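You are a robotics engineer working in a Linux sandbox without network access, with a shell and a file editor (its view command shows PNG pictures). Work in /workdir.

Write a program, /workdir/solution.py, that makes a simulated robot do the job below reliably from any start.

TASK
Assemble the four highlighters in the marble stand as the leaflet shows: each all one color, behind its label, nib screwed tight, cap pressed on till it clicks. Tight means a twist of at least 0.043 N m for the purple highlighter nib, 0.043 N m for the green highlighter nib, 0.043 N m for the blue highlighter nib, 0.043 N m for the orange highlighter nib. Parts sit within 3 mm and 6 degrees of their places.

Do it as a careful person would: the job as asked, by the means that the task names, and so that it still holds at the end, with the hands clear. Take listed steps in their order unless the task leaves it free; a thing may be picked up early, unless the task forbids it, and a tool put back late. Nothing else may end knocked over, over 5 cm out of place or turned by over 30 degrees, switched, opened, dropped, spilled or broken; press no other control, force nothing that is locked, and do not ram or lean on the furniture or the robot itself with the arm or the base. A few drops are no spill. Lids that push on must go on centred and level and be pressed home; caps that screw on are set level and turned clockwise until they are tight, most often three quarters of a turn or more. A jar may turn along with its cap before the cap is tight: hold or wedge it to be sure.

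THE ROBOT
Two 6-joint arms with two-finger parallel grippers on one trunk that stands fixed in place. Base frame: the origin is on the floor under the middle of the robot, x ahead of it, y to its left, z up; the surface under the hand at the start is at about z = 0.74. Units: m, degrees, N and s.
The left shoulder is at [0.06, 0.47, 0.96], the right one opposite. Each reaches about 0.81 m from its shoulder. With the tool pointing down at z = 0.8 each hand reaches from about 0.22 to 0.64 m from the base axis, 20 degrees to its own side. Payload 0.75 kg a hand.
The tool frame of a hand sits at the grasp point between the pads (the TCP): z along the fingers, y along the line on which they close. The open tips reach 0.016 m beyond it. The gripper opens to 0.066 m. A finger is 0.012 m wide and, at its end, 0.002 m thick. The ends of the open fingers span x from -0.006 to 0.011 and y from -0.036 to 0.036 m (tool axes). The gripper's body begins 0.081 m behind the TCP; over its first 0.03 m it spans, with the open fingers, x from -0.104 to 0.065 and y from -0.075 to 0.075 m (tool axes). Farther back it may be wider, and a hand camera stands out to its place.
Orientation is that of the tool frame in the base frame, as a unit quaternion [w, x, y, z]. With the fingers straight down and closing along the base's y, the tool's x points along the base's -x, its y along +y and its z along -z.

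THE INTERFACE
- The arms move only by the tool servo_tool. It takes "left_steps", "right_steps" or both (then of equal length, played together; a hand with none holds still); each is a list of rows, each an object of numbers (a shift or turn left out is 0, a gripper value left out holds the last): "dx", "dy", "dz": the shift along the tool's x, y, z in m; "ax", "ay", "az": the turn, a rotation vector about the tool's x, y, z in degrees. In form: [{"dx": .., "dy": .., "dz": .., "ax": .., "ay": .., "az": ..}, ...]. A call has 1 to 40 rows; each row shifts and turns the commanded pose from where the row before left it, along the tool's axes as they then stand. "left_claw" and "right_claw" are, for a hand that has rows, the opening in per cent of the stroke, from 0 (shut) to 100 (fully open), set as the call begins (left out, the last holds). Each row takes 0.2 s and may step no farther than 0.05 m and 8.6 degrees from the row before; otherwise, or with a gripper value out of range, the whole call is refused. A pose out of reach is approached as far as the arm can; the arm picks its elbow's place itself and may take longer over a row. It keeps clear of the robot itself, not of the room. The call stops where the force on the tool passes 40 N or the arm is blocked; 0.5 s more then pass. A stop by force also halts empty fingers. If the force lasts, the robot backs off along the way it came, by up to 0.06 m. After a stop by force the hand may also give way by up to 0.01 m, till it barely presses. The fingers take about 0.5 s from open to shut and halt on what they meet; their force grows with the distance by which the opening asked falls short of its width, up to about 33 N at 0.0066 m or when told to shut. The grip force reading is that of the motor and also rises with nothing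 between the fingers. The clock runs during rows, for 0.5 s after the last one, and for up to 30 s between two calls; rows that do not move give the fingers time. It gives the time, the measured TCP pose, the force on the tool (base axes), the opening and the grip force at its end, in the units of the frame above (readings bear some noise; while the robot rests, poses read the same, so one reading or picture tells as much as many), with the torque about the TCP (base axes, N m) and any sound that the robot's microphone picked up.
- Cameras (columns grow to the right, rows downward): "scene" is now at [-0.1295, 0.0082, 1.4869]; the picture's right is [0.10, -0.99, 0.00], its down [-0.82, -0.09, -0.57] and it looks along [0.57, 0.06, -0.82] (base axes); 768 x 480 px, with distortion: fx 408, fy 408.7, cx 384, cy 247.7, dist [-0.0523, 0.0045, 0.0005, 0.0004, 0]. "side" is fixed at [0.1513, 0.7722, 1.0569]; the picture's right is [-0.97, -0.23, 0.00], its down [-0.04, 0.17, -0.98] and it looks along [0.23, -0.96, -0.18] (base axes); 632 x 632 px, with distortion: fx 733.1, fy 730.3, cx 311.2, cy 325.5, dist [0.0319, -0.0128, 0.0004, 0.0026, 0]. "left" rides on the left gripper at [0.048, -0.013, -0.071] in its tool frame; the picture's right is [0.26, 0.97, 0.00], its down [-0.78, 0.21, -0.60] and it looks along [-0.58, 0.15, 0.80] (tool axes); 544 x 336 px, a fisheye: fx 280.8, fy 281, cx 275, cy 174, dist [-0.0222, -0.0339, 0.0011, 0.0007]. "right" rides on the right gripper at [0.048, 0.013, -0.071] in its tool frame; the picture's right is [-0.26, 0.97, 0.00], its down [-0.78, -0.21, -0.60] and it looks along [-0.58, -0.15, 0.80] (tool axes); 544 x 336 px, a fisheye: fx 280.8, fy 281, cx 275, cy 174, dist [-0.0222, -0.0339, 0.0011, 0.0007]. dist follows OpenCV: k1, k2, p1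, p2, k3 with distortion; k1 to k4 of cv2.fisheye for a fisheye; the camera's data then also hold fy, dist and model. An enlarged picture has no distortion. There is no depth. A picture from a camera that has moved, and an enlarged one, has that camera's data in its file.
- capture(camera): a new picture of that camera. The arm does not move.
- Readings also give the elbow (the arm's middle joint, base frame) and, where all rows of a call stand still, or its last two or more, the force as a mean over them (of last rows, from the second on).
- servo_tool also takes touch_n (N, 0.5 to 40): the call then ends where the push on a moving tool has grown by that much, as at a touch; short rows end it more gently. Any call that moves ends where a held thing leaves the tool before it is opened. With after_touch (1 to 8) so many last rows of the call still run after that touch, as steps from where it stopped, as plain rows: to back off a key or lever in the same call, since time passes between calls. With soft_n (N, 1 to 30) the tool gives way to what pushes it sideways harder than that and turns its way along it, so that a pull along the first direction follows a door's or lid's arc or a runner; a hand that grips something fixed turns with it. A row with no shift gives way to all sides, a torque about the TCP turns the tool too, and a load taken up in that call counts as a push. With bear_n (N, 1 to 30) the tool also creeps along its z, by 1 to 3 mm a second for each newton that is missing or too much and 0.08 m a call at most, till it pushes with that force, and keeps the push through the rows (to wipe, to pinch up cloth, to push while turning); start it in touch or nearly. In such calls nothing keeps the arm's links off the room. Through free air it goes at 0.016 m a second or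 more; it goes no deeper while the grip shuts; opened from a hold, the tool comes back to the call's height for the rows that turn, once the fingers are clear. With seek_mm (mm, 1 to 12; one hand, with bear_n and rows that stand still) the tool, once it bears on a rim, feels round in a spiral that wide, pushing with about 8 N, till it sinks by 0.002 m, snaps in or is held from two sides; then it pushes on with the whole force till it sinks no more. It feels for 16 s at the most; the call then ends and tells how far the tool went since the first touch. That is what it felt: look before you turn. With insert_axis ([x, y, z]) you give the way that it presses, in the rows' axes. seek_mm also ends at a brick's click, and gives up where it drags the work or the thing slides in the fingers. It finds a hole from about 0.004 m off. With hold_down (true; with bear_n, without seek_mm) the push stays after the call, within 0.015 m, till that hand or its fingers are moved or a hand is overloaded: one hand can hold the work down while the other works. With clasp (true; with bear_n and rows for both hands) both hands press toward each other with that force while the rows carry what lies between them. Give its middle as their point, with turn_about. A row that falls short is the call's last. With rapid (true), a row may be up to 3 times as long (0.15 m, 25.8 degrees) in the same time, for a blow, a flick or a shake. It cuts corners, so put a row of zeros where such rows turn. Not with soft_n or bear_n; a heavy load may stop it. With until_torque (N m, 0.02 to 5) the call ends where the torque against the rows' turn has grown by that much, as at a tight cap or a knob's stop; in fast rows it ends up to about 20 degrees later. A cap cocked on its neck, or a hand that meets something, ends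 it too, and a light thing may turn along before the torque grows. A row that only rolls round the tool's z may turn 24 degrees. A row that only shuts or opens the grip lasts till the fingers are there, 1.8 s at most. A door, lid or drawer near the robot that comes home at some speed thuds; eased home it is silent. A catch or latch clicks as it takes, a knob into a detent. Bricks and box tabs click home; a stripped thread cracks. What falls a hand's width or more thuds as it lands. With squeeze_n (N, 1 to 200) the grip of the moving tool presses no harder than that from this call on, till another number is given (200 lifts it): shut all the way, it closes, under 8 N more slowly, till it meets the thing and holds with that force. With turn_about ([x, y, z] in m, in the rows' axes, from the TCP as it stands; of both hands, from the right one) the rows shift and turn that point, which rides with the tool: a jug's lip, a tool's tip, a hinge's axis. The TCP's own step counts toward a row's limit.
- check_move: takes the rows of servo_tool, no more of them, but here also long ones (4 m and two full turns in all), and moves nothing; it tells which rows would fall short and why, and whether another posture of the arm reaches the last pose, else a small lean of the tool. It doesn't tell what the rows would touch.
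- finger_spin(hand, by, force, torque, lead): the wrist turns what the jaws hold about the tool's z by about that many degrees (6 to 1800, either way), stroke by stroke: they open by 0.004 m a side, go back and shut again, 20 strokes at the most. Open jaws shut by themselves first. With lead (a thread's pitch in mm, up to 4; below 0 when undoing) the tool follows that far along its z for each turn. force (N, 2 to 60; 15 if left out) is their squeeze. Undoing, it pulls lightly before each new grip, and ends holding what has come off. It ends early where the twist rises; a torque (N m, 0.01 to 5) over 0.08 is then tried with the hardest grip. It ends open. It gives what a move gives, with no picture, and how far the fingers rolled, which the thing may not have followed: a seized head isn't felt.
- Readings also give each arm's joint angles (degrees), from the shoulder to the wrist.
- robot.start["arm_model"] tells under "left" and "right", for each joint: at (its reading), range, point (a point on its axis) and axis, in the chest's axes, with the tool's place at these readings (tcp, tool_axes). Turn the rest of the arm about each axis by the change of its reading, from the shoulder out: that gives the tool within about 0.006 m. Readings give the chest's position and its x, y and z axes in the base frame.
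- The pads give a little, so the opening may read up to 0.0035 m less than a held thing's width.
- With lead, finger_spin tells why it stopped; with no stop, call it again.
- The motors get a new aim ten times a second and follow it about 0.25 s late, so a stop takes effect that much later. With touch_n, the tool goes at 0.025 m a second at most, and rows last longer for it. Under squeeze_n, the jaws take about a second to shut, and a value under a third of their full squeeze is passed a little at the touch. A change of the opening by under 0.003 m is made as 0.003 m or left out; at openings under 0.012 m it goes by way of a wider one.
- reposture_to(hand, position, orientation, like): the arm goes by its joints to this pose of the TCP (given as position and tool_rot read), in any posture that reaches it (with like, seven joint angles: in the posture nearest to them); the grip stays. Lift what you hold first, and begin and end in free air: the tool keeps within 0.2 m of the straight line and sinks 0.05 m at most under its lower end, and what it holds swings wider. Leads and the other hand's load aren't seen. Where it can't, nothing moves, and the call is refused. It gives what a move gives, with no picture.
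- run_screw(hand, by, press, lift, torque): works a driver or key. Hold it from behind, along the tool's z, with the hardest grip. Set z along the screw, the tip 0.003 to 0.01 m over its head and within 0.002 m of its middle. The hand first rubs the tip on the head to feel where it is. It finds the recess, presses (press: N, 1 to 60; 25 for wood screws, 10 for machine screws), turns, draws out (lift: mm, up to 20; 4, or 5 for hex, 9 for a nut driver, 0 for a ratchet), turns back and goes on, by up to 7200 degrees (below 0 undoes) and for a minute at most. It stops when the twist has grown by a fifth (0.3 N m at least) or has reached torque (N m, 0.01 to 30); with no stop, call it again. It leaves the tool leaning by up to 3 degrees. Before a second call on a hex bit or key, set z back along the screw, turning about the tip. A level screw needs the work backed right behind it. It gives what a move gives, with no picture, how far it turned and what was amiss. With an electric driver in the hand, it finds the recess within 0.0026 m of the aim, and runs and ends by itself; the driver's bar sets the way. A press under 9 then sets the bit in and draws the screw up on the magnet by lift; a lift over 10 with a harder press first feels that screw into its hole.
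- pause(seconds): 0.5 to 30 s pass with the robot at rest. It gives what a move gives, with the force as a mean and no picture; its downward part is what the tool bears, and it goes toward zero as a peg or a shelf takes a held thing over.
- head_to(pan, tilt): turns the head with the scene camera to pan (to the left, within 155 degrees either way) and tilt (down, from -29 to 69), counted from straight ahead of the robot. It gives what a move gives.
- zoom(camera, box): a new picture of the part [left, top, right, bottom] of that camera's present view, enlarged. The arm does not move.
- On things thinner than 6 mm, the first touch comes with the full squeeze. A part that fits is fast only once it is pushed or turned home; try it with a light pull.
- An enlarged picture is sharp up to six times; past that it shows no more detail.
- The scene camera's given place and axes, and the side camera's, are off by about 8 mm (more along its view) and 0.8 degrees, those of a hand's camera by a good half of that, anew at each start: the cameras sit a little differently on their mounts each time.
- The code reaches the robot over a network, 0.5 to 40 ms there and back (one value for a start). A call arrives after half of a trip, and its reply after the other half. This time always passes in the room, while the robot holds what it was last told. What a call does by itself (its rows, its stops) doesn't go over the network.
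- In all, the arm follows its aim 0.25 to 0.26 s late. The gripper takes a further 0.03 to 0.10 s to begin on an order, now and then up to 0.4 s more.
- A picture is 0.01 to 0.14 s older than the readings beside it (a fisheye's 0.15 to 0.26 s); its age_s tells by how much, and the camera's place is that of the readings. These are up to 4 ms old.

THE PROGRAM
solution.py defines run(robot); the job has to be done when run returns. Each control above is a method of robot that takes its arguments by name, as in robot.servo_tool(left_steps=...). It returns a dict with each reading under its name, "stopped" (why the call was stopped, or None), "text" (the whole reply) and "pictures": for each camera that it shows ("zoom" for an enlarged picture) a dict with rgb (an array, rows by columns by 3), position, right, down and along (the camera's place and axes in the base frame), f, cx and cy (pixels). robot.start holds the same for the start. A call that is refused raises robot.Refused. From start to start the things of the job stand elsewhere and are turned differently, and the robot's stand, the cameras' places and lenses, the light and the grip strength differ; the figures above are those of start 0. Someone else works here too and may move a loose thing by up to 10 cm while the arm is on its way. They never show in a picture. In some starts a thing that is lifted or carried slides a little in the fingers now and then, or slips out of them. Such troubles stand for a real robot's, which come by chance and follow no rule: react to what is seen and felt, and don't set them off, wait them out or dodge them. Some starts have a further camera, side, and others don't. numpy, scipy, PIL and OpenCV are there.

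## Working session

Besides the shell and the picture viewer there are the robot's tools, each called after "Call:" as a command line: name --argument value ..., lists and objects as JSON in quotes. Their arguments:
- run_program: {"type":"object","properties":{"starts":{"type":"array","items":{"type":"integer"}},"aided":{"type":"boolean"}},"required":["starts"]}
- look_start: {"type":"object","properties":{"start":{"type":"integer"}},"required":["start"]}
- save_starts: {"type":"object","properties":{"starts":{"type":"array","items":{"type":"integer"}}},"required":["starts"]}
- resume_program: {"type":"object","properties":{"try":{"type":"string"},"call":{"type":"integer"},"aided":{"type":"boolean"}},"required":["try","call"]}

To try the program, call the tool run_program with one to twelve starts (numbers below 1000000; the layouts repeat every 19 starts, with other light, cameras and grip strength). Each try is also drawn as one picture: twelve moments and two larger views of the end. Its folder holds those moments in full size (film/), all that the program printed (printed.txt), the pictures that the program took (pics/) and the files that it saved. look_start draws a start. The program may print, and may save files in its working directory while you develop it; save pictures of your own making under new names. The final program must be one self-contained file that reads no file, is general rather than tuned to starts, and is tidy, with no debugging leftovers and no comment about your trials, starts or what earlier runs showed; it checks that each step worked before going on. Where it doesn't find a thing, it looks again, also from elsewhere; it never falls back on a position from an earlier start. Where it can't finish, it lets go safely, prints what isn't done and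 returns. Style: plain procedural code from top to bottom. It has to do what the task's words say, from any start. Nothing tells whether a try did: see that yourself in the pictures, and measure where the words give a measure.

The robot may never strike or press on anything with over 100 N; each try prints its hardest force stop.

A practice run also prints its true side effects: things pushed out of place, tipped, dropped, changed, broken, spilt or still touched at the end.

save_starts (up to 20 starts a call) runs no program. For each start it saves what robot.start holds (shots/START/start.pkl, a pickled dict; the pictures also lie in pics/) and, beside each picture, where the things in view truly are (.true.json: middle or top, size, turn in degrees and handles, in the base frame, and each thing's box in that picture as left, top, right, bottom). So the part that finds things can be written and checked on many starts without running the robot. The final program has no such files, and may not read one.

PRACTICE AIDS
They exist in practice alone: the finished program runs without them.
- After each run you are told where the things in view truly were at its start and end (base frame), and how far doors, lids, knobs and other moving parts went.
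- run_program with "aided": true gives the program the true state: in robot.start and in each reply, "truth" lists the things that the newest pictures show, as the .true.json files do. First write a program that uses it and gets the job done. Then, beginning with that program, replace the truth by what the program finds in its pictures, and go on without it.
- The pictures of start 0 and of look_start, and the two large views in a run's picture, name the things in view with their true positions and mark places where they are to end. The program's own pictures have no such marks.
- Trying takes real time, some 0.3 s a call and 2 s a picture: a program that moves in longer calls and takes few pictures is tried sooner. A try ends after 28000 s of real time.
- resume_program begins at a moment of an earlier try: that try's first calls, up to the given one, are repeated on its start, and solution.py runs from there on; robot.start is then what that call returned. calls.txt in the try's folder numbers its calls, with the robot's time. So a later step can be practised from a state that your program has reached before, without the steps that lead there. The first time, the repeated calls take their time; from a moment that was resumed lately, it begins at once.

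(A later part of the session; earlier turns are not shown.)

View /workdir/view/a.png

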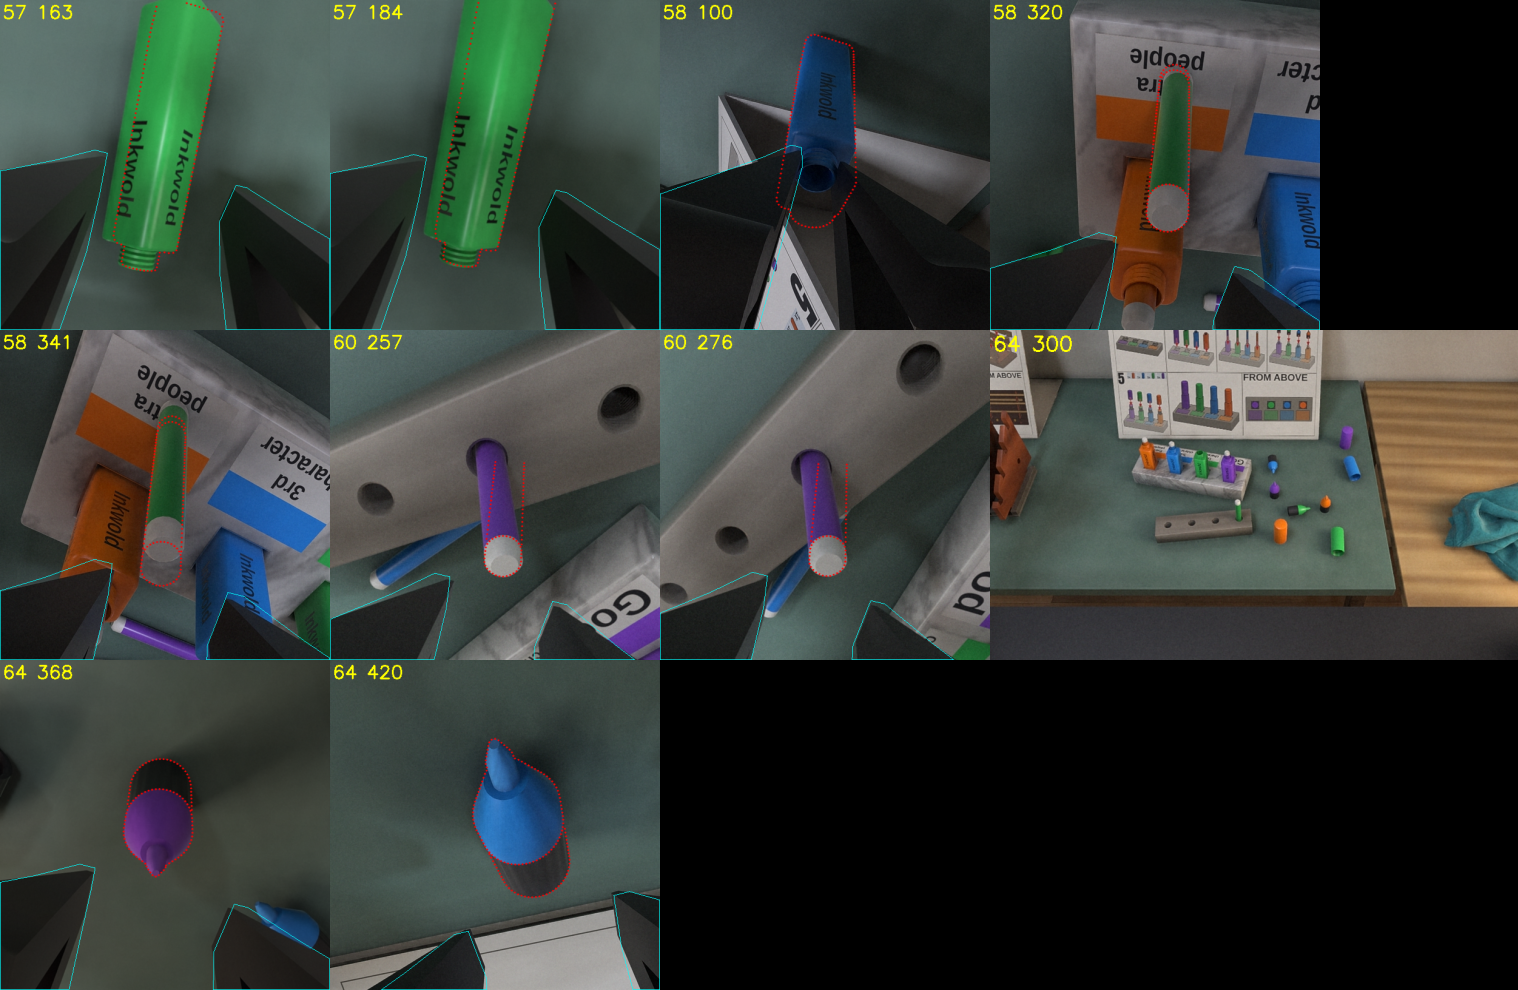

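```bash
cd /workdir; wc -l src/*.py; cat dev/build.sh; cat dev/m0.py; cat src/10_core.py src/20_move.py
```

```text
  189 src/10_core.py
  145 src/20_move.py
  107 src/30_cam.py
  185 src/40_cal.py
  166 src/50_parts.py
  168 src/60_plan.py
  215 src/65_survey.py
  188 src/70_act.py
  288 src/75_fit.py
   58 src/80_main.py
 1709 total
#!/bin/bash
# usage: build.sh experiment.py [run checkpoint]
cd /workdir; cat src/[1-8]*.py dev/trace.py dev/fromtruth.py "$1" > solution.py
if [ -n "$2" ]; then python3 - "$2" "$3" >> solution.py <<'P'
import sys,pickle,zlib,base64
c=pickle.load(open('/workdir/runs/%s/trace.pkl'%sys.argv[1],'rb'))['check'][sys.argv[2]]
print('SAVED=%r'%base64.b64encode(zlib.compress(pickle.dumps(c)))); print('resume at call',c[0],file=sys.stderr)
P
fi
python3 -m py_compile solution.py
MAXT = 6
def main(robot): do_job(robot)
from types import SimpleNamespace

import cv2
import numpy as np
from scipy.ndimage import binary_dilation, binary_fill_holes, binary_opening, distance_transform_edt, gaussian_filter1d, label
from scipy.optimize import least_squares
from scipy.spatial.transform import Rotation

MM = 0.001
UP = np.array([0.0, 0.0, 1.0])
HANDS = ("left", "right")
OTHER = {"left": "right", "right": "left"}
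SIDE = {"left": 1.0, "right": -1.0}

S = SimpleNamespace()  # all that the program knows about the robot and the table


class Part:
    """A barrel, cartridge, nib or cap. Its pose is that of its lower end, and None while it is held or lost."""

    def __init__(self, kind, colour, pose=None, **more):
        self.kind, self.colour, self.pose = kind, colour, pose
        self.placed = self.done = self.either_way = self.clicked = False
        self.attempts = self.failed = self.turned = 0
        vars(self).update(more)

    def __str__(self):
        return f"the {self.colour} {self.kind}"


class Trouble(Exception):
    """A step did not work out; the caller looks again and retries."""


def attempt(step, *arguments):
    """Runs a step and tells whether it worked."""
    try:
        step(*arguments)
    except (Trouble, ArithmeticError, LookupError, ValueError, cv2.error) as trouble:
        print("Trouble:", trouble)
        log("TROUBLE", trouble, "" if isinstance(trouble, Trouble) else __import__("traceback").format_exc())
        return False
    return True


# ---------------------------------------------------------------- geometry

def unit(v):
    return v / np.maximum(np.linalg.norm(v, axis=-1, keepdims=True), 1e-12)


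def wrap(degrees):
    return (degrees + 180.0) % 360.0 - 180.0


def shift(*xyz):
    xyz = np.asarray(xyz[0] if len(xyz) == 1 else xyz, float)
    pose = np.tile(np.eye(4), xyz.shape[:-1] + (1, 1))
    pose[..., :3, 3] = xyz
    return pose


def raised(pose, height):
    return shift(0, 0, height) @ pose


def turn(axis, degrees):
    angle = np.radians(np.asarray(degrees, float))
    i, j = {"x": (1, 2), "y": (2, 0), "z": (0, 1)}[axis]
    pose = np.tile(np.eye(4), angle.shape + (1, 1))
    pose[..., i, i] = pose[..., j, j] = np.cos(angle)
    pose[..., j, i] = np.sin(angle)
    pose[..., i, j] = -np.sin(angle)
    return pose


def twist(six):
    """The pose made of a shift in m and a rotation vector in radians."""
    pose = shift(six[:3])
    pose[:3, :3] = cv2.Rodrigues(np.array(six[3:6], float))[0]
    return pose


def untwist(pose):
    return np.r_[pose[:3, 3], Rotation.from_matrix(pose[:3, :3]).as_rotvec()]


def inv(pose):
    return np.linalg.inv(pose)


def apply(pose, points):
    return np.asarray(points) @ np.swapaxes(pose[..., :3, :3], -1, -2) + (pose[:3, 3] if pose.ndim == 2 else pose[..., None, :3, 3])


def heading(v):
    return np.degrees(np.arctan2(v[..., 1], v[..., 0]))


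def angle_between(a, b):
    return np.degrees(np.arccos(np.clip((unit(a) * unit(b)).sum(-1), -1, 1)))


def pointing(azimuth, tilt):
    """Tool orientation: fingers down, then swung out by tilt toward the azimuth, closing level."""
    return turn("z", azimuth) @ turn("y", 180.0 - np.asarray(tilt, float))


def blend(a, b, share):
    step = untwist(inv(a) @ b)
    return a @ twist(step * share)


# ---------------------------------------------------------------- the arms

SHOULDER = {hand: np.array([0.06, 0.47 * SIDE[hand], 0.96]) for hand in HANDS}
JOINT_SIGN = {"left": np.array([-1, 1, 1, -1, 1, -1.0]), "right": np.ones(6)}
UPPER_ARM = np.array([0.05955, 0.0, 0.3])
FOREARM = 0.3
WRIST_TO_TCP = 0.1997
JOINT_LOW = np.array([-170, -95, 32, -150, 14, -165.0])
JOINT_HIGH = np.array([170, 68, 165, 150, 120, 165.0])
STROKE = 0.0661


def elbow_pose(hand, q):
    return shift(SHOULDER[hand]) @ turn("z", q[..., 0]) @ turn("y", q[..., 1]) @ shift(UPPER_ARM)


def forward(hand, q):
    wrist = elbow_pose(hand, q) @ turn("y", q[..., 2]) @ shift(0, 0, FOREARM)
    return wrist @ turn("z", q[..., 3]) @ turn("y", q[..., 4]) @ turn("z", q[..., 5]) @ shift(0, 0, WRIST_TO_TCP)


def inverse(hand, pose):
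    wrist = pose[..., :3, 3] - WRIST_TO_TCP * pose[..., :3, 2] - SHOULDER[hand]
    upper = np.linalg.norm(UPPER_ARM)
    crook = np.arctan2(UPPER_ARM[0], UPPER_ARM[2])
    bend = np.arccos(np.clip(((wrist ** 2).sum(-1) - upper ** 2 - FOREARM ** 2) / (2 * upper * FOREARM), -1, 1))
    lean = np.arctan2(np.hypot(wrist[..., 0], wrist[..., 1]), wrist[..., 2])
    lean = lean - np.arctan2(FOREARM * np.sin(bend), upper + FOREARM * np.cos(bend))
    rest = turn("y", -np.degrees(lean + bend)) @ turn("z", -heading(wrist)) @ pose
    return np.degrees(np.stack([np.radians(heading(wrist)), lean - crook, bend + crook,
                                np.arctan2(rest[..., 1, 2], rest[..., 0, 2]),
                                np.arccos(np.clip(rest[..., 2, 2], -1, 1)),
                                np.arctan2(rest[..., 2, 1], -rest[..., 2, 0])], -1))


def slack(hand, pose):
    """Degrees left to the nearest joint limit, stretched elbow or straight wrist; below 0 is out of reach."""
    q = inverse(hand, pose) - S.offset[hand]
    return (np.minimum(q - JOINT_LOW, JOINT_HIGH - q) * [1, 2.5, 1, 1, 1, 1]).min(-1)  # the shoulder's degrees go far


def read_pose(hand):
    w, x, y, z = S.reading[hand + "_tool_rot"]
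    pose = shift(S.reading[hand + "_position"])
    pose[:3, :3] = Rotation.from_quat([x, y, z, w]).as_matrix()
    return pose


def read_joints(hand):
    """The joint readings, sharpened with the finer readings of the elbow and the tool."""
    q = np.delete(S.reading[hand + "_joint angles"], 2) * JOINT_SIGN[hand]
    tried = q + np.vstack([np.zeros(6), 0.01 * np.eye(6)])
    tool = forward(hand, tried) - read_pose(hand)
    elbow = elbow_pose(hand, tried)[:, :3, 3] - S.reading[hand + "_elbow"]
    miss = np.c_[tool[:, :3, 3] / 1e-4, elbow / 1e-4, tool[:, :3, :3].reshape(7, 9) / 0.0015, (tried - q) / 0.04]
    return q - np.linalg.lstsq((miss[1:] - miss[0]).T / 0.01, miss[0], rcond=None)[0]


def tool(hand):
    """Where the tool truly is."""
    return forward(hand, read_joints(hand) + S.offset[hand])


def opening(hand):
    return S.reading[hand + "_width"]


def call(name, **arguments):
    try:
        reply = getattr(S.robot, name)(**arguments)
    except S.robot.Refused as refusal:
        raise Trouble(f"{name} was refused: {refusal}")
    if "left_position" in reply:
        S.reading = reply
        S.heard += str(reply.get("heard") or "")
    return reply


# ---------------------------------------------------------------- moving

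# Weight and friction hold each joint back from its command: by about LAG degrees, while it turns
# down (first row) or up (second row) in angle, plus LAG_PER_REACH for each metre that the arm is stretched out.
LAG = np.array([[-0.13, -0.5, -0.62, -0.1, -0.25, -0.1], [0.13, -0.33, 0.0, 0.25, 0.05, 0.1]])
LAG_PER_REACH = np.array([[0, -3.2, 0, 0, 0, 0], [0, 0, 0, 0, 0, 0]])


def usual_lag(hand, q, way=0.0):
    """way is -1 or 1 for each joint that turns down or up in angle, and 0 for one at ease."""
    down, up = LAG + LAG_PER_REACH * np.linalg.norm(forward(hand, q)[:2, 3] - SHOULDER[hand][:2])
    return (up + down + way * (up - down)) / 2


def send(commands, **options):
    """Plays commanded poses, one a row, for one hand or both."""
    count = max(len(poses) for poses in commands.values())
    for first in range(0, count, 40):
        steps = {}
        for hand, poses in commands.items():
            rows = steps[hand + "_steps"] = []
            for i in range(first, min(first + 40, count)):
                step = untwist(inv(S.command[hand]) @ poses[min(i, len(poses) - 1)])
                row = np.r_[step[:3].round(4), np.degrees(step[3:]).round(2)]  # the robot takes shifts to 0.1 mm
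                rows.append(dict(zip(("dx", "dy", "dz", "ax", "ay", "az"), row.tolist())))
                S.command[hand] = S.command[hand] @ twist(np.r_[row[:3], np.radians(row[3:])])
        reply = call("servo_tool", **steps, **options)
        short = "out of reach" in reply["text"]
        if reply["stopped"] or short:
            for hand in commands:
                take_over(hand)
            raise Trouble(reply["stopped"] or "a pose was out of reach")
    return reply


def take_over(hand):
    """Sets the commanded pose, which a stop leaves unknown, to where the arm is."""
    S.command[hand], S.way[hand] = read_pose(hand), np.zeros(6)
    pose = forward(hand, read_joints(hand) + usual_lag(hand, read_joints(hand)))
    x, y, z, w = Rotation.from_matrix(pose[:3, :3]).as_quat().tolist()
    call("reposture_to", hand=hand, position=pose[:3, 3].tolist(), orientation=[w, x, y, z], like=list(S.reading[hand + "_joint angles"]))
    S.command[hand] = pose


def commands_for(hand, joints, trust=1.0):
    """Commanded poses that take the arm through these true joint angles. Near by, it goes on lagging as it does now."""
    at = start = read_joints(hand)
    unusual, aims = trust * (inverse(hand, S.command[hand]) - at - usual_lag(hand, at, S.way[hand])), []
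    for q in np.asarray(joints) - S.offset[hand]:
        S.way[hand] = np.where(abs(q - at) > 0.03, np.sign(q - at), S.way[hand])
        at = np.where(abs(q - at) > 0.03, q, at)
        unusual = unusual * np.exp(-(abs(q - start).max() / 40) ** 4)
        aims.append(q + usual_lag(hand, q, S.way[hand]) + unusual)
    poses, last = [], S.command[hand]
    for pose in forward(hand, np.array(aims)):
        step = untwist(inv(last) @ pose)
        parts = int(max(np.linalg.norm(step[:3]) / 0.048, np.degrees(np.linalg.norm(step[3:])) / 8.3)) + 1
        poses += [blend(last, pose, (i + 1) / parts) for i in range(parts)]
        last = pose
    return poses


def joint_line(hand, start, end):
    a, b = inverse(hand, start), inverse(hand, end)
    fine = forward(hand, np.linspace(a, b, 21))
    length = np.linalg.norm(np.diff(fine[:, :3, 3], axis=0), axis=1).max() * 20
    swing = angle_between(np.swapaxes(fine[1:, :3, :3], 1, 2), np.swapaxes(fine[:-1, :3, :3], 1, 2)).max() * 20
    count = int(max(length / 0.04, swing / 7.2, abs(b - a).max() / 9)) + 1
    return a + (b - a) * np.r_[np.arange(1, count) / count, 1 - 0.3 / count, 1][:, None]


def straight_line(hand, start, end, step):
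    move = untwist(inv(start) @ end)
    count = int(max(np.linalg.norm(move[:3]) / step, np.degrees(np.linalg.norm(move[3:])) / 5)) + 1
    return inverse(hand, np.array([blend(start, end, (i + 1) / count) for i in range(count)]))


def swing_to(goals):
    """Takes one hand or both to poses through free air, joint by joint."""
    commands = {hand: commands_for(hand, joint_line(hand, tool(hand), pose)) for hand, pose in goals.items()}
    return send({hand: poses + poses[-1:] * 2 for hand, poses in commands.items()})


def glide(hand, pose, step=0.008, still=0, **options):
    poses = commands_for(hand, straight_line(hand, tool(hand), pose, step), trust=pose[2, 3] < tool(hand)[2, 3])
    return send({hand: poses + poses[-1:] * still}, **options)


def missing(hand, pose, point):
    return apply(pose, point) - apply(tool(hand), point)


def nudge(hand, pose, point, **options):
    """One small step that brings a point of the tool to where it lies at this pose, sparing the joints as far as it can."""
    q = read_joints(hand) + S.offset[hand]
    tried = forward(hand, q + np.vstack([np.zeros(6), 0.01 * np.eye(6)]))
    miss = np.c_[(apply(tried, [point])[:, 0] - apply(pose, point)) / (0.2 * MM), (tried - pose)[:, :3, :3].reshape(7, 9) / 0.014]
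    step = np.linalg.lstsq(np.r_[(miss[1:] - miss[0]).T / 0.01, 2 * np.eye(6)], np.r_[miss[0], np.zeros(6)], rcond=None)[0]
    send({hand: commands_for(hand, [q - step])}, **options)


def sink_to(hand, pose, point, tolerance=MM, tries=3):
    """Comes straight down to a pose in ever shorter steps, which keeps the shoulder's friction on one side."""
    height = np.inf
    for _ in range(12):
        miss = missing(hand, pose, point)
        before, height = height, -miss[2]
        if height < 1.2 * MM or height > before - 0.3 * MM:
            tries -= 1
            if height < 1.2 * MM and np.linalg.norm(miss[:2]) < tolerance or tries < 0:
                break
        if height > 0.016:
            glide(hand, raised(pose, 0.008), 0.012)
        else:
            nudge(hand, raised(pose, min(max(height - 5 * MM, height / 3 - MM, 0), height - 0.3 * MM)), point)
    return missing(hand, pose, point)


def claw(hand, width):
    return {hand + "_claw": float(np.clip(100 * width / STROKE, 0, 100))}


def set_jaws(hand, width, **options):
    return send({hand: [S.command[hand]]}, **claw(hand, width), **options)


def park_pose(hand):
    return shift(0.30, 0.44 * SIDE[hand], 1.02) @ pointing(-8 * SIDE[hand], 0)


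def begin(robot):
    S.robot, S.reading, S.heard = robot, robot.start, ""
    S.offset = {hand: np.zeros(6) for hand in HANDS}
    S.mount = {hand: np.eye(4) for hand in HANDS}
    S.command, S.way = {}, {}
    S.held = {hand: None for hand in HANDS}
    S.lens = {name: robot.start["pictures"][name] for name in HANDS + ("scene",)}
    S.seat = {hand: inv(read_pose(hand)) @ camera_pose(S.lens[hand]) for hand in HANDS}
    S.scene_error, S.stand = np.eye(4), None
    S.parts = {(kind, colour): Part(kind, colour) for kind in KINDS for colour in HUES}
    S.fixtures = np.full(ROOM_SHAPE, ROOMY, np.float32)
    for hand in HANDS:
        take_over(hand)
```

```bash
cd /workdir; cat src/30_cam.py src/40_cal.py
```

```text
# ---------------------------------------------------------------- pictures

HUES = {"purple": 270.0, "green": 130.0, "blue": 208.0, "orange": 26.0}
PALEST = {"purple": 0.15, "green": 0.32, "blue": 0.28, "orange": 0.32}


def camera_pose(picture):
    pose = shift(picture["position"])
    pose[:3, :3] = Rotation.from_matrix(np.array([picture["right"], picture["down"], picture["along"]]).T).as_matrix()
    return pose


def true_camera(view):
    if view.camera == "scene":
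        return view.given @ S.scene_error
    return forward(view.camera, view.joints + S.offset[view.camera]) @ inv(forward(view.camera, view.joints)) @ view.given @ S.mount[view.camera]


def camera_now(camera):
    if camera == "scene":
        return camera_pose(S.lens["scene"]) @ S.scene_error
    return tool(camera) @ S.seat[camera] @ S.mount[camera]


def raw_pixels(camera, points):
    """Where points show in the camera's plain, distorted picture."""
    lens = S.lens[camera]
    local = apply(inv(camera_now(camera)), points)
    off_axis = np.arctan2(np.linalg.norm(local[:, :2], axis=1), local[:, 2])
    radius = off_axis if lens.get("model") == "fisheye" else np.tan(np.minimum(off_axis, 1.0))
    k = lens.get("dist", (0, 0))
    bent = np.minimum(radius, 1.2)
    radius = radius * (1 + k[0] * bent ** 2 + k[1] * bent ** 4)
    return unit(local[:, :2]) * radius[:, None] * lens["f"] + [lens["cx"], lens["cy"]]


def look(camera, points, margin=10):
    """An enlarged picture that holds the points."""
    height, width = S.lens[camera]["rgb"].shape[:2]
    pixels = raw_pixels(camera, np.asarray(points))
    middle = (pixels.min(0) + pixels.max(0)) / 2
    half = np.maximum(np.ptp(pixels, axis=0) / 2 + margin, np.array([width, height]) / 12)
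    low = np.clip(middle - half, 0, [width - 24, height - 24])
    high = np.clip(middle + half, low + 24, [width, height])
    picture = call("zoom", camera=camera, box=[int(v) for v in (*low, *high)])["pictures"]["zoom"]
    view = SimpleNamespace(camera=camera, given=camera_pose(picture), f=picture["f"], maps={},
                           centre=np.array([picture["cx"], picture["cy"]]), rgb=np.asarray(picture["rgb"], np.float32),
                           joints=read_joints(camera) if camera in HANDS else None)
    view.pose = true_camera(view)
    if camera in HANDS:
        view.tool, view.opening = view.pose @ inv(S.seat[camera] @ S.mount[camera]), opening(camera)
    return view


def project(view, points, pose=None):
    local = apply(inv(view.pose if pose is None else pose), points)
    return local[..., :2] / np.maximum(local[..., 2:], 0.005) * view.f + view.centre


def on_level(view, pixels, height):
    rays = np.c_[(pixels - view.centre) / view.f, np.ones(len(pixels))] @ view.pose[:3, :3].T
    return view.pose[:3, 3] + rays * ((height - view.pose[2, 3]) / np.minimum(rays[:, 2:], -1e-6))


def likeness(view, colour):
    """For each pixel, from 0 to 1, how well it fits one of the four colours, black or white."""
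    if colour not in view.maps:
        if "hsv" not in view.maps:
            view.maps["hsv"] = cv2.cvtColor(cv2.GaussianBlur(view.rgb, (0, 0), 0.8) / 255, cv2.COLOR_RGB2HSV)
        hue, saturation, value = np.moveaxis(view.maps["hsv"], -1, 0)
        if colour == "black":
            match = np.clip((0.30 - value) / 0.12, 0, 1) * np.clip((0.075 - saturation * value) / 0.04, 0, 1)
        elif colour == "white":
            match = np.clip((value - 0.3) / 0.15, 0, 1) * np.clip((0.3 - saturation) / 0.12, 0, 1)
        else:
            match = np.clip((30 - abs(wrap(hue - HUES[colour]))) / 12, 0, 1) * np.clip((saturation - PALEST[colour]) / 0.2, 0, 1)
            match *= np.clip(saturation * value / 0.08 - 0.5, 0, 1)
        view.maps[colour] = match.astype(np.float32)
    return view.maps[colour]


def sample(image, pixels):
    pixels = np.asarray(pixels, np.float32)
    flat = pixels.reshape(-1, pixels.shape[-2], 2)
    values = cv2.remap(image, flat, None, cv2.INTER_LINEAR, borderMode=cv2.BORDER_REPLICATE)
    return values.reshape(pixels.shape[:-1] + image.shape[2:])


def in_picture(view, pixels, margin=4):
    return ((pixels > margin) & (pixels < np.array(view.rgb.shape[1::-1]) - 1 - margin)).all(-1)


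def find_edges(view, colour, pixels, normals, reach):
    """Along each normal, the sharp edge where the colour ends, and whether there is one."""
    offsets = np.arange(-reach - 5, reach + 5.01, 0.5)
    lines = pixels[:, None] + normals[:, None] * offsets[:, None]
    match = gaussian_filter1d(sample(likeness(view, colour), lines), 2, axis=1)
    slope = np.linalg.norm(gaussian_filter1d(sample(view.rgb, lines) ** 2, 1.5, axis=1, order=1), axis=2)
    before, top, after = slope[:, 9:-11], slope[:, 10:-10], slope[:, 11:-9]
    drop = match[:, 4:-16] - match[:, 16:-4]
    score = drop * top ** 0.35 * ((top >= before) & (top > after)) * (1 - 0.3 * (offsets[10:-10] / reach) ** 2)
    best = np.arange(len(pixels)), score.argmax(1)
    between = 0.25 * (before - after)[best] / np.minimum(before - 2 * top + after, -1e-9)[best]
    found = pixels + normals * (offsets[10:-10][best[1]] + np.clip(between, -0.5, 0.5))[:, None]
    return found, (score[best] > 0) & (drop[best] > 0.25) & in_picture(view, found)


# ---------------------------------------------------------------- the stand, and calibrating on its labels

TABLE_Z = 0.74
STAND_SIZE = np.array([0.216, 0.080, 0.036])
SLOT_X = 0.052 * (np.arange(4) - 1.5)
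SOCKET_Y = 0.016
BAND_Y, BAND_HALF = -0.0102, np.array([0.022, 0.0072])
CORNERS = np.array([[-1, -1], [1, -1], [1, 1], [-1, 1.0]])


def band_points(slot, grow=0.0):
    """Points round the colour band of a label and their outward directions, in the frame of the stand's top."""
    across = [(t, s, 0, s) for t in np.linspace(-0.9, 0.9, 14) for s in (-1, 1)]
    ends = [(s, t, s, 0) for t in np.linspace(-0.7, 0.7, 6) for s in (-1, 1)]
    table = np.array(across + ends, float)
    flat = table[:, :2] * BAND_HALF + table[:, 2:] * grow + [SLOT_X[slot], BAND_Y]
    return np.c_[flat, np.zeros(len(flat))], np.c_[table[:, 2:], np.zeros(len(flat))]


def band_corners(stand):
    return apply(stand, [[x * 0.102, BAND_Y + y * 0.01, 0] for x, y in CORNERS])


def band_contrast(view, poses, slot, colour):
    inside, outside = (sample(likeness(view, colour), project(view, apply(poses, band_points(slot, grow)[0]))).mean(-1)
                       for grow in (-3 * MM, 3 * MM))
    return inside - outside


def find_stand(view):
    """The stand's rough pose and its labels' colours, from the row of four colour bands."""
    guesses = []
    for colour in HUES:
        for outline in cv2.findContours((likeness(view, colour) > 0.5).astype(np.uint8), cv2.RETR_EXTERNAL, cv2.CHAIN_APPROX_NONE)[0]:
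            flat = on_level(view, outline[:, 0].astype(float), TABLE_Z + STAND_SIZE[2])[:, :2] / MM
            middle, (a, b), angle = cv2.minAreaRect(flat.astype(np.float32))
            if 36 < max(a, b) < 52 and 9 < min(a, b) < 20:
                for yaw in angle + (90 if b > a else 0) + np.r_[-6:7:1.5, 174:187:1.5]:
                    band = shift(middle[0] * MM, middle[1] * MM, TABLE_Z + STAND_SIZE[2]) @ turn("z", yaw)
                    guesses += [band @ shift(-x, -BAND_Y, 0) for x in SLOT_X]
    if not guesses:
        raise Trouble("the stand's labels are not in view")
    guesses = np.array(guesses)
    contrast = np.array([[band_contrast(view, guesses, slot, colour) for colour in HUES] for slot in range(4)])
    marble = sample(likeness(view, "white"), project(view, apply(guesses, [[x, 0.034, 0] for x in np.linspace(-0.1, 0.1, 20)])))
    best = np.argmax(contrast.max(1).sum(0) + 0.5 * marble.mean(-1))
    colours = [list(HUES)[i] for i in contrast[:, :, best].argmax(1)]
    if len(set(colours)) < 4 or contrast[:, :, best].max(1).sum() < 2.2:
        raise Trouble("the stand's labels are not clear")
    return guesses[best], colours


def band_edges(view, stand, search):
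    """Finds the label edges in one picture, up to `search` degrees off; gives stand points, pixels and normals."""
    distance = np.linalg.norm(stand[:3, 3] - view.pose[:3, 3])
    steps = np.arange(-np.radians(search) * distance, np.radians(search) * distance, 2 * MM)
    across = unit(np.cross(stand[:3, 3] - view.pose[:3, 3], UP))
    axes = np.array([across, unit(np.cross(stand[:3, 3] - view.pose[:3, 3], across))])
    poses = shift(np.stack(np.meshgrid(steps, steps), -1).reshape(-1, 2) @ axes) @ stand
    stand = poses[np.argmax(sum(band_contrast(view, poses, slot, colour) for slot, colour in enumerate(S.labels)))]
    for reach in (14, 12, 8, 5, 3, 3):
        seen = []
        for slot, colour in enumerate(S.labels):
            points, outward = band_points(slot)
            pixels = project(view, apply(stand, points))
            along = unit(project(view, apply(stand, points + np.cross(UP, outward) * 1e-4)) - pixels)
            normals = along[:, ::-1] * [-1, 1]
            found, good = find_edges(view, colour, pixels, normals, reach)
            good &= sample(likeness(view, "white"), found + 3 * normals) > 0.5
            seen.append((points[good], found[good], normals[good]))
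        points, found, normals = (np.concatenate(column) for column in zip(*seen))
        if len(points) < 60:
            return None
        miss = lambda x: np.r_[((project(view, apply(stand @ twist(x), points)) - found) * normals).sum(1), x[3:] * reach * 2]
        fit = least_squares(miss, np.zeros(6), loss="soft_l1", f_scale=reach / 10, x_scale=[0.2] * 3 + [1] * 3, max_nfev=12)
        stand = stand @ twist(fit.x)
    good = abs(fit.fun[:-3]) < 0.6
    return (points[good], found[good], normals[good]) if good.sum() > 60 else None


def outlooks(hand, target):
    """Tool poses high over the table from which the hand's camera sees the target."""
    azimuth, tilt, roll, off_axis, distance = np.random.default_rng(1).uniform([-80, -10, -50, 8, 0.15], [80, 55, 50, 28, 0.30], (4000, 5)).T
    frames = pointing(heading(target - SHOULDER[hand]) + azimuth, tilt) @ turn("z", roll)
    sight = (frames @ turn("y", -off_axis))[:, :3, 2]
    tools = shift(target - sight * distance[:, None] - (frames @ S.seat[hand])[:, :3, 3]) @ frames
    lowest = apply(tools, [[0.07, 0, -0.07], [0, 0.04, 0.016], [0, -0.04, 0.016], [0, 0.08, -0.09], [0, -0.08, -0.09]])[..., 2].min(1)
    tools = tools[(slack(hand, tools) > 6) & (lowest > TABLE_Z + 0.13) & (tools[:, 0, 3] < S.stand[0, 3] + 0.02) & (tools[:, 0, 3] > 0.29)]
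    joints = inverse(hand, tools)
    return tools[(abs(joints[:, 3]) < 70) & (joints[:, 4] > 28) & (clearance(S.fixtures, hand, tools, STROKE) > 0.02)]


def viewing_poses(hand, count):
    """A tour of outlooks on the labels, with well-mixed joint angles."""
    tools = outlooks(hand, S.stand[:3, 3])
    joints = inverse(hand, tools) * [2, 2, 2, 1, 1, 0.7]
    chosen = [np.argmax(joints[:, 4])]
    while len(chosen) < count:
        chosen.append(np.argmax(np.linalg.norm(joints[:, None] - joints[chosen], axis=2).min(1)))
    tour = [chosen.pop(0)]
    while chosen:
        tour.append(chosen.pop(np.argmin(abs(joints[chosen] - joints[tour[-1]]).max(1))))
    return tools[tour]


def solve_calibration(sightings):
    """Joint offsets, camera seats and the stand's place that together explain all the label edges."""
    rough = S.stand
    spread = np.r_[np.tile(np.r_[0.5, 0.5, 0.5, 2, 2, 2, [4 * MM] * 3, [0.008] * 3], 2), [8 * MM] * 3, [0.014] * 3, 0.05, 0.05, 0.01, 0.1, [3e-4] * 3]

    def misses(x):
        x = x * spread
        for i, hand in enumerate(HANDS):
            S.offset[hand], S.mount[hand] = x[12 * i:12 * i + 6], twist(x[12 * i + 6:12 * i + 12])
        S.scene_error = twist(x[24:30])
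        S.stand = rough @ shift(x[30:33]) @ turn("z", np.degrees(x[33]))
        blur = dict(zip(S.lens, x[34:]))  # moves each edge toward its darker side
        return [((project(view, apply(S.stand, points), true_camera(view)) - found) * normals).sum(1) / view.f + blur[view.camera]
                for view, (points, found, normals) in sightings]

    weights = []
    for view, (points, found, normals) in sightings:
        local = apply(inv(view.pose) @ rough, points)
        jitter = np.array([((project(view, apply(twist(e), local), np.eye(4)) - project(view, local, np.eye(4))) * normals).sum(1) / view.f
                           for e in np.diag([0.25 * MM] * 3 + [0.001] * 3)]).T
        basis, sizes, _ = np.linalg.svd(jitter * (view.camera in HANDS) + jitter * 1e-3, full_matrices=False)
        weights.append(basis.T / np.hypot(sizes, 0.3 / view.f)[:, None])
    weighted = lambda x: np.concatenate([w @ m for w, m in zip(weights, misses(x))] + [x])
    fit = least_squares(weighted, np.zeros(len(spread)), max_nfev=15)
    fit = least_squares(weighted, fit.x, loss="soft_l1", f_scale=2.0, max_nfev=15)
    return np.linalg.norm(weighted(fit.x)[:6 * len(sightings)].reshape(-1, 6), axis=1)


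def table_corners():
    return np.array([[x, y, TABLE_Z + z] for x, z in ((0.23, 0), (0.68, 0.05)) for y in (-0.40, 0.42)])


def sight_stand(stand):
    view = look("scene", band_corners(stand))
    return view, band_edges(view, stand, 0.5)


def calibrate(pan, tilt):
    """Finds the stand, and learns from its labels where the hands and the cameras truly are."""
    swing_to({hand: park_pose(hand) for hand in HANDS})
    call("head_to", pan=pan, tilt=tilt)
    S.lens["scene"] = call("capture", camera="scene")["pictures"]["scene"]
    S.stand, S.labels = find_stand(look("scene", table_corners()))
    sightings = [sight_stand(S.stand)]
    for hand in HANDS:
        for pose in viewing_poses(hand, 10):
            travel(hand, pose, floor=0.135)
            view = look(hand, band_corners(S.stand), margin=28)
            sightings.append((view, band_edges(view, S.stand, 7)))
        travel(hand, park_pose(hand), floor=0.135)
    sightings = [sighting for sighting in sightings + [sight_stand(S.stand)] if sighting[1]]
    cameras = [view.camera for view, _ in sightings]
    if cameras.count("scene") < 2 or min(cameras.count(hand) for hand in HANDS) < 6:
        raise Trouble("the stand's labels did not show often enough")
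    misfit = solve_calibration(sightings)
    log("calibration", len(sightings), misfit.round(1), S.offset, untwist(S.stand))
    if np.sort(misfit)[-3] > 12 or max(misfit[0], misfit[-1]) > 12:
        raise Trouble("the pictures of the stand do not agree")


def follow_stand():
    """Measures the stand anew; if it was moved, what it holds has moved along with it."""
    stand = S.stand
    view, edges = sight_stand(stand)
    if not edges:
        stand, labels = find_stand(look("scene", table_corners()))
        stand[2, 3] = S.stand[2, 3]
        view, edges = sight_stand(stand)
        if labels != S.labels or not edges:
            raise Trouble("the stand's labels are not clear")
    points, found, normals = edges
    moved = lambda x: stand @ shift(x[0] * MM, x[1] * MM, 0) @ turn("z", x[2])
    stand = moved(least_squares(lambda x: ((project(view, apply(moved(x), points)) - found) * normals).sum(1), np.zeros(3)).x)
    log("stand", len(points), (abs(band_corners(stand) - band_corners(S.stand)).max() / MM).round(1))
    if abs(band_corners(stand) - band_corners(S.stand)).max() > 1.5 * MM:
        for part in others_than():
            part.pose = stand @ inv(S.stand) @ part.pose if part.placed else part.pose
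        S.stand = stand
```

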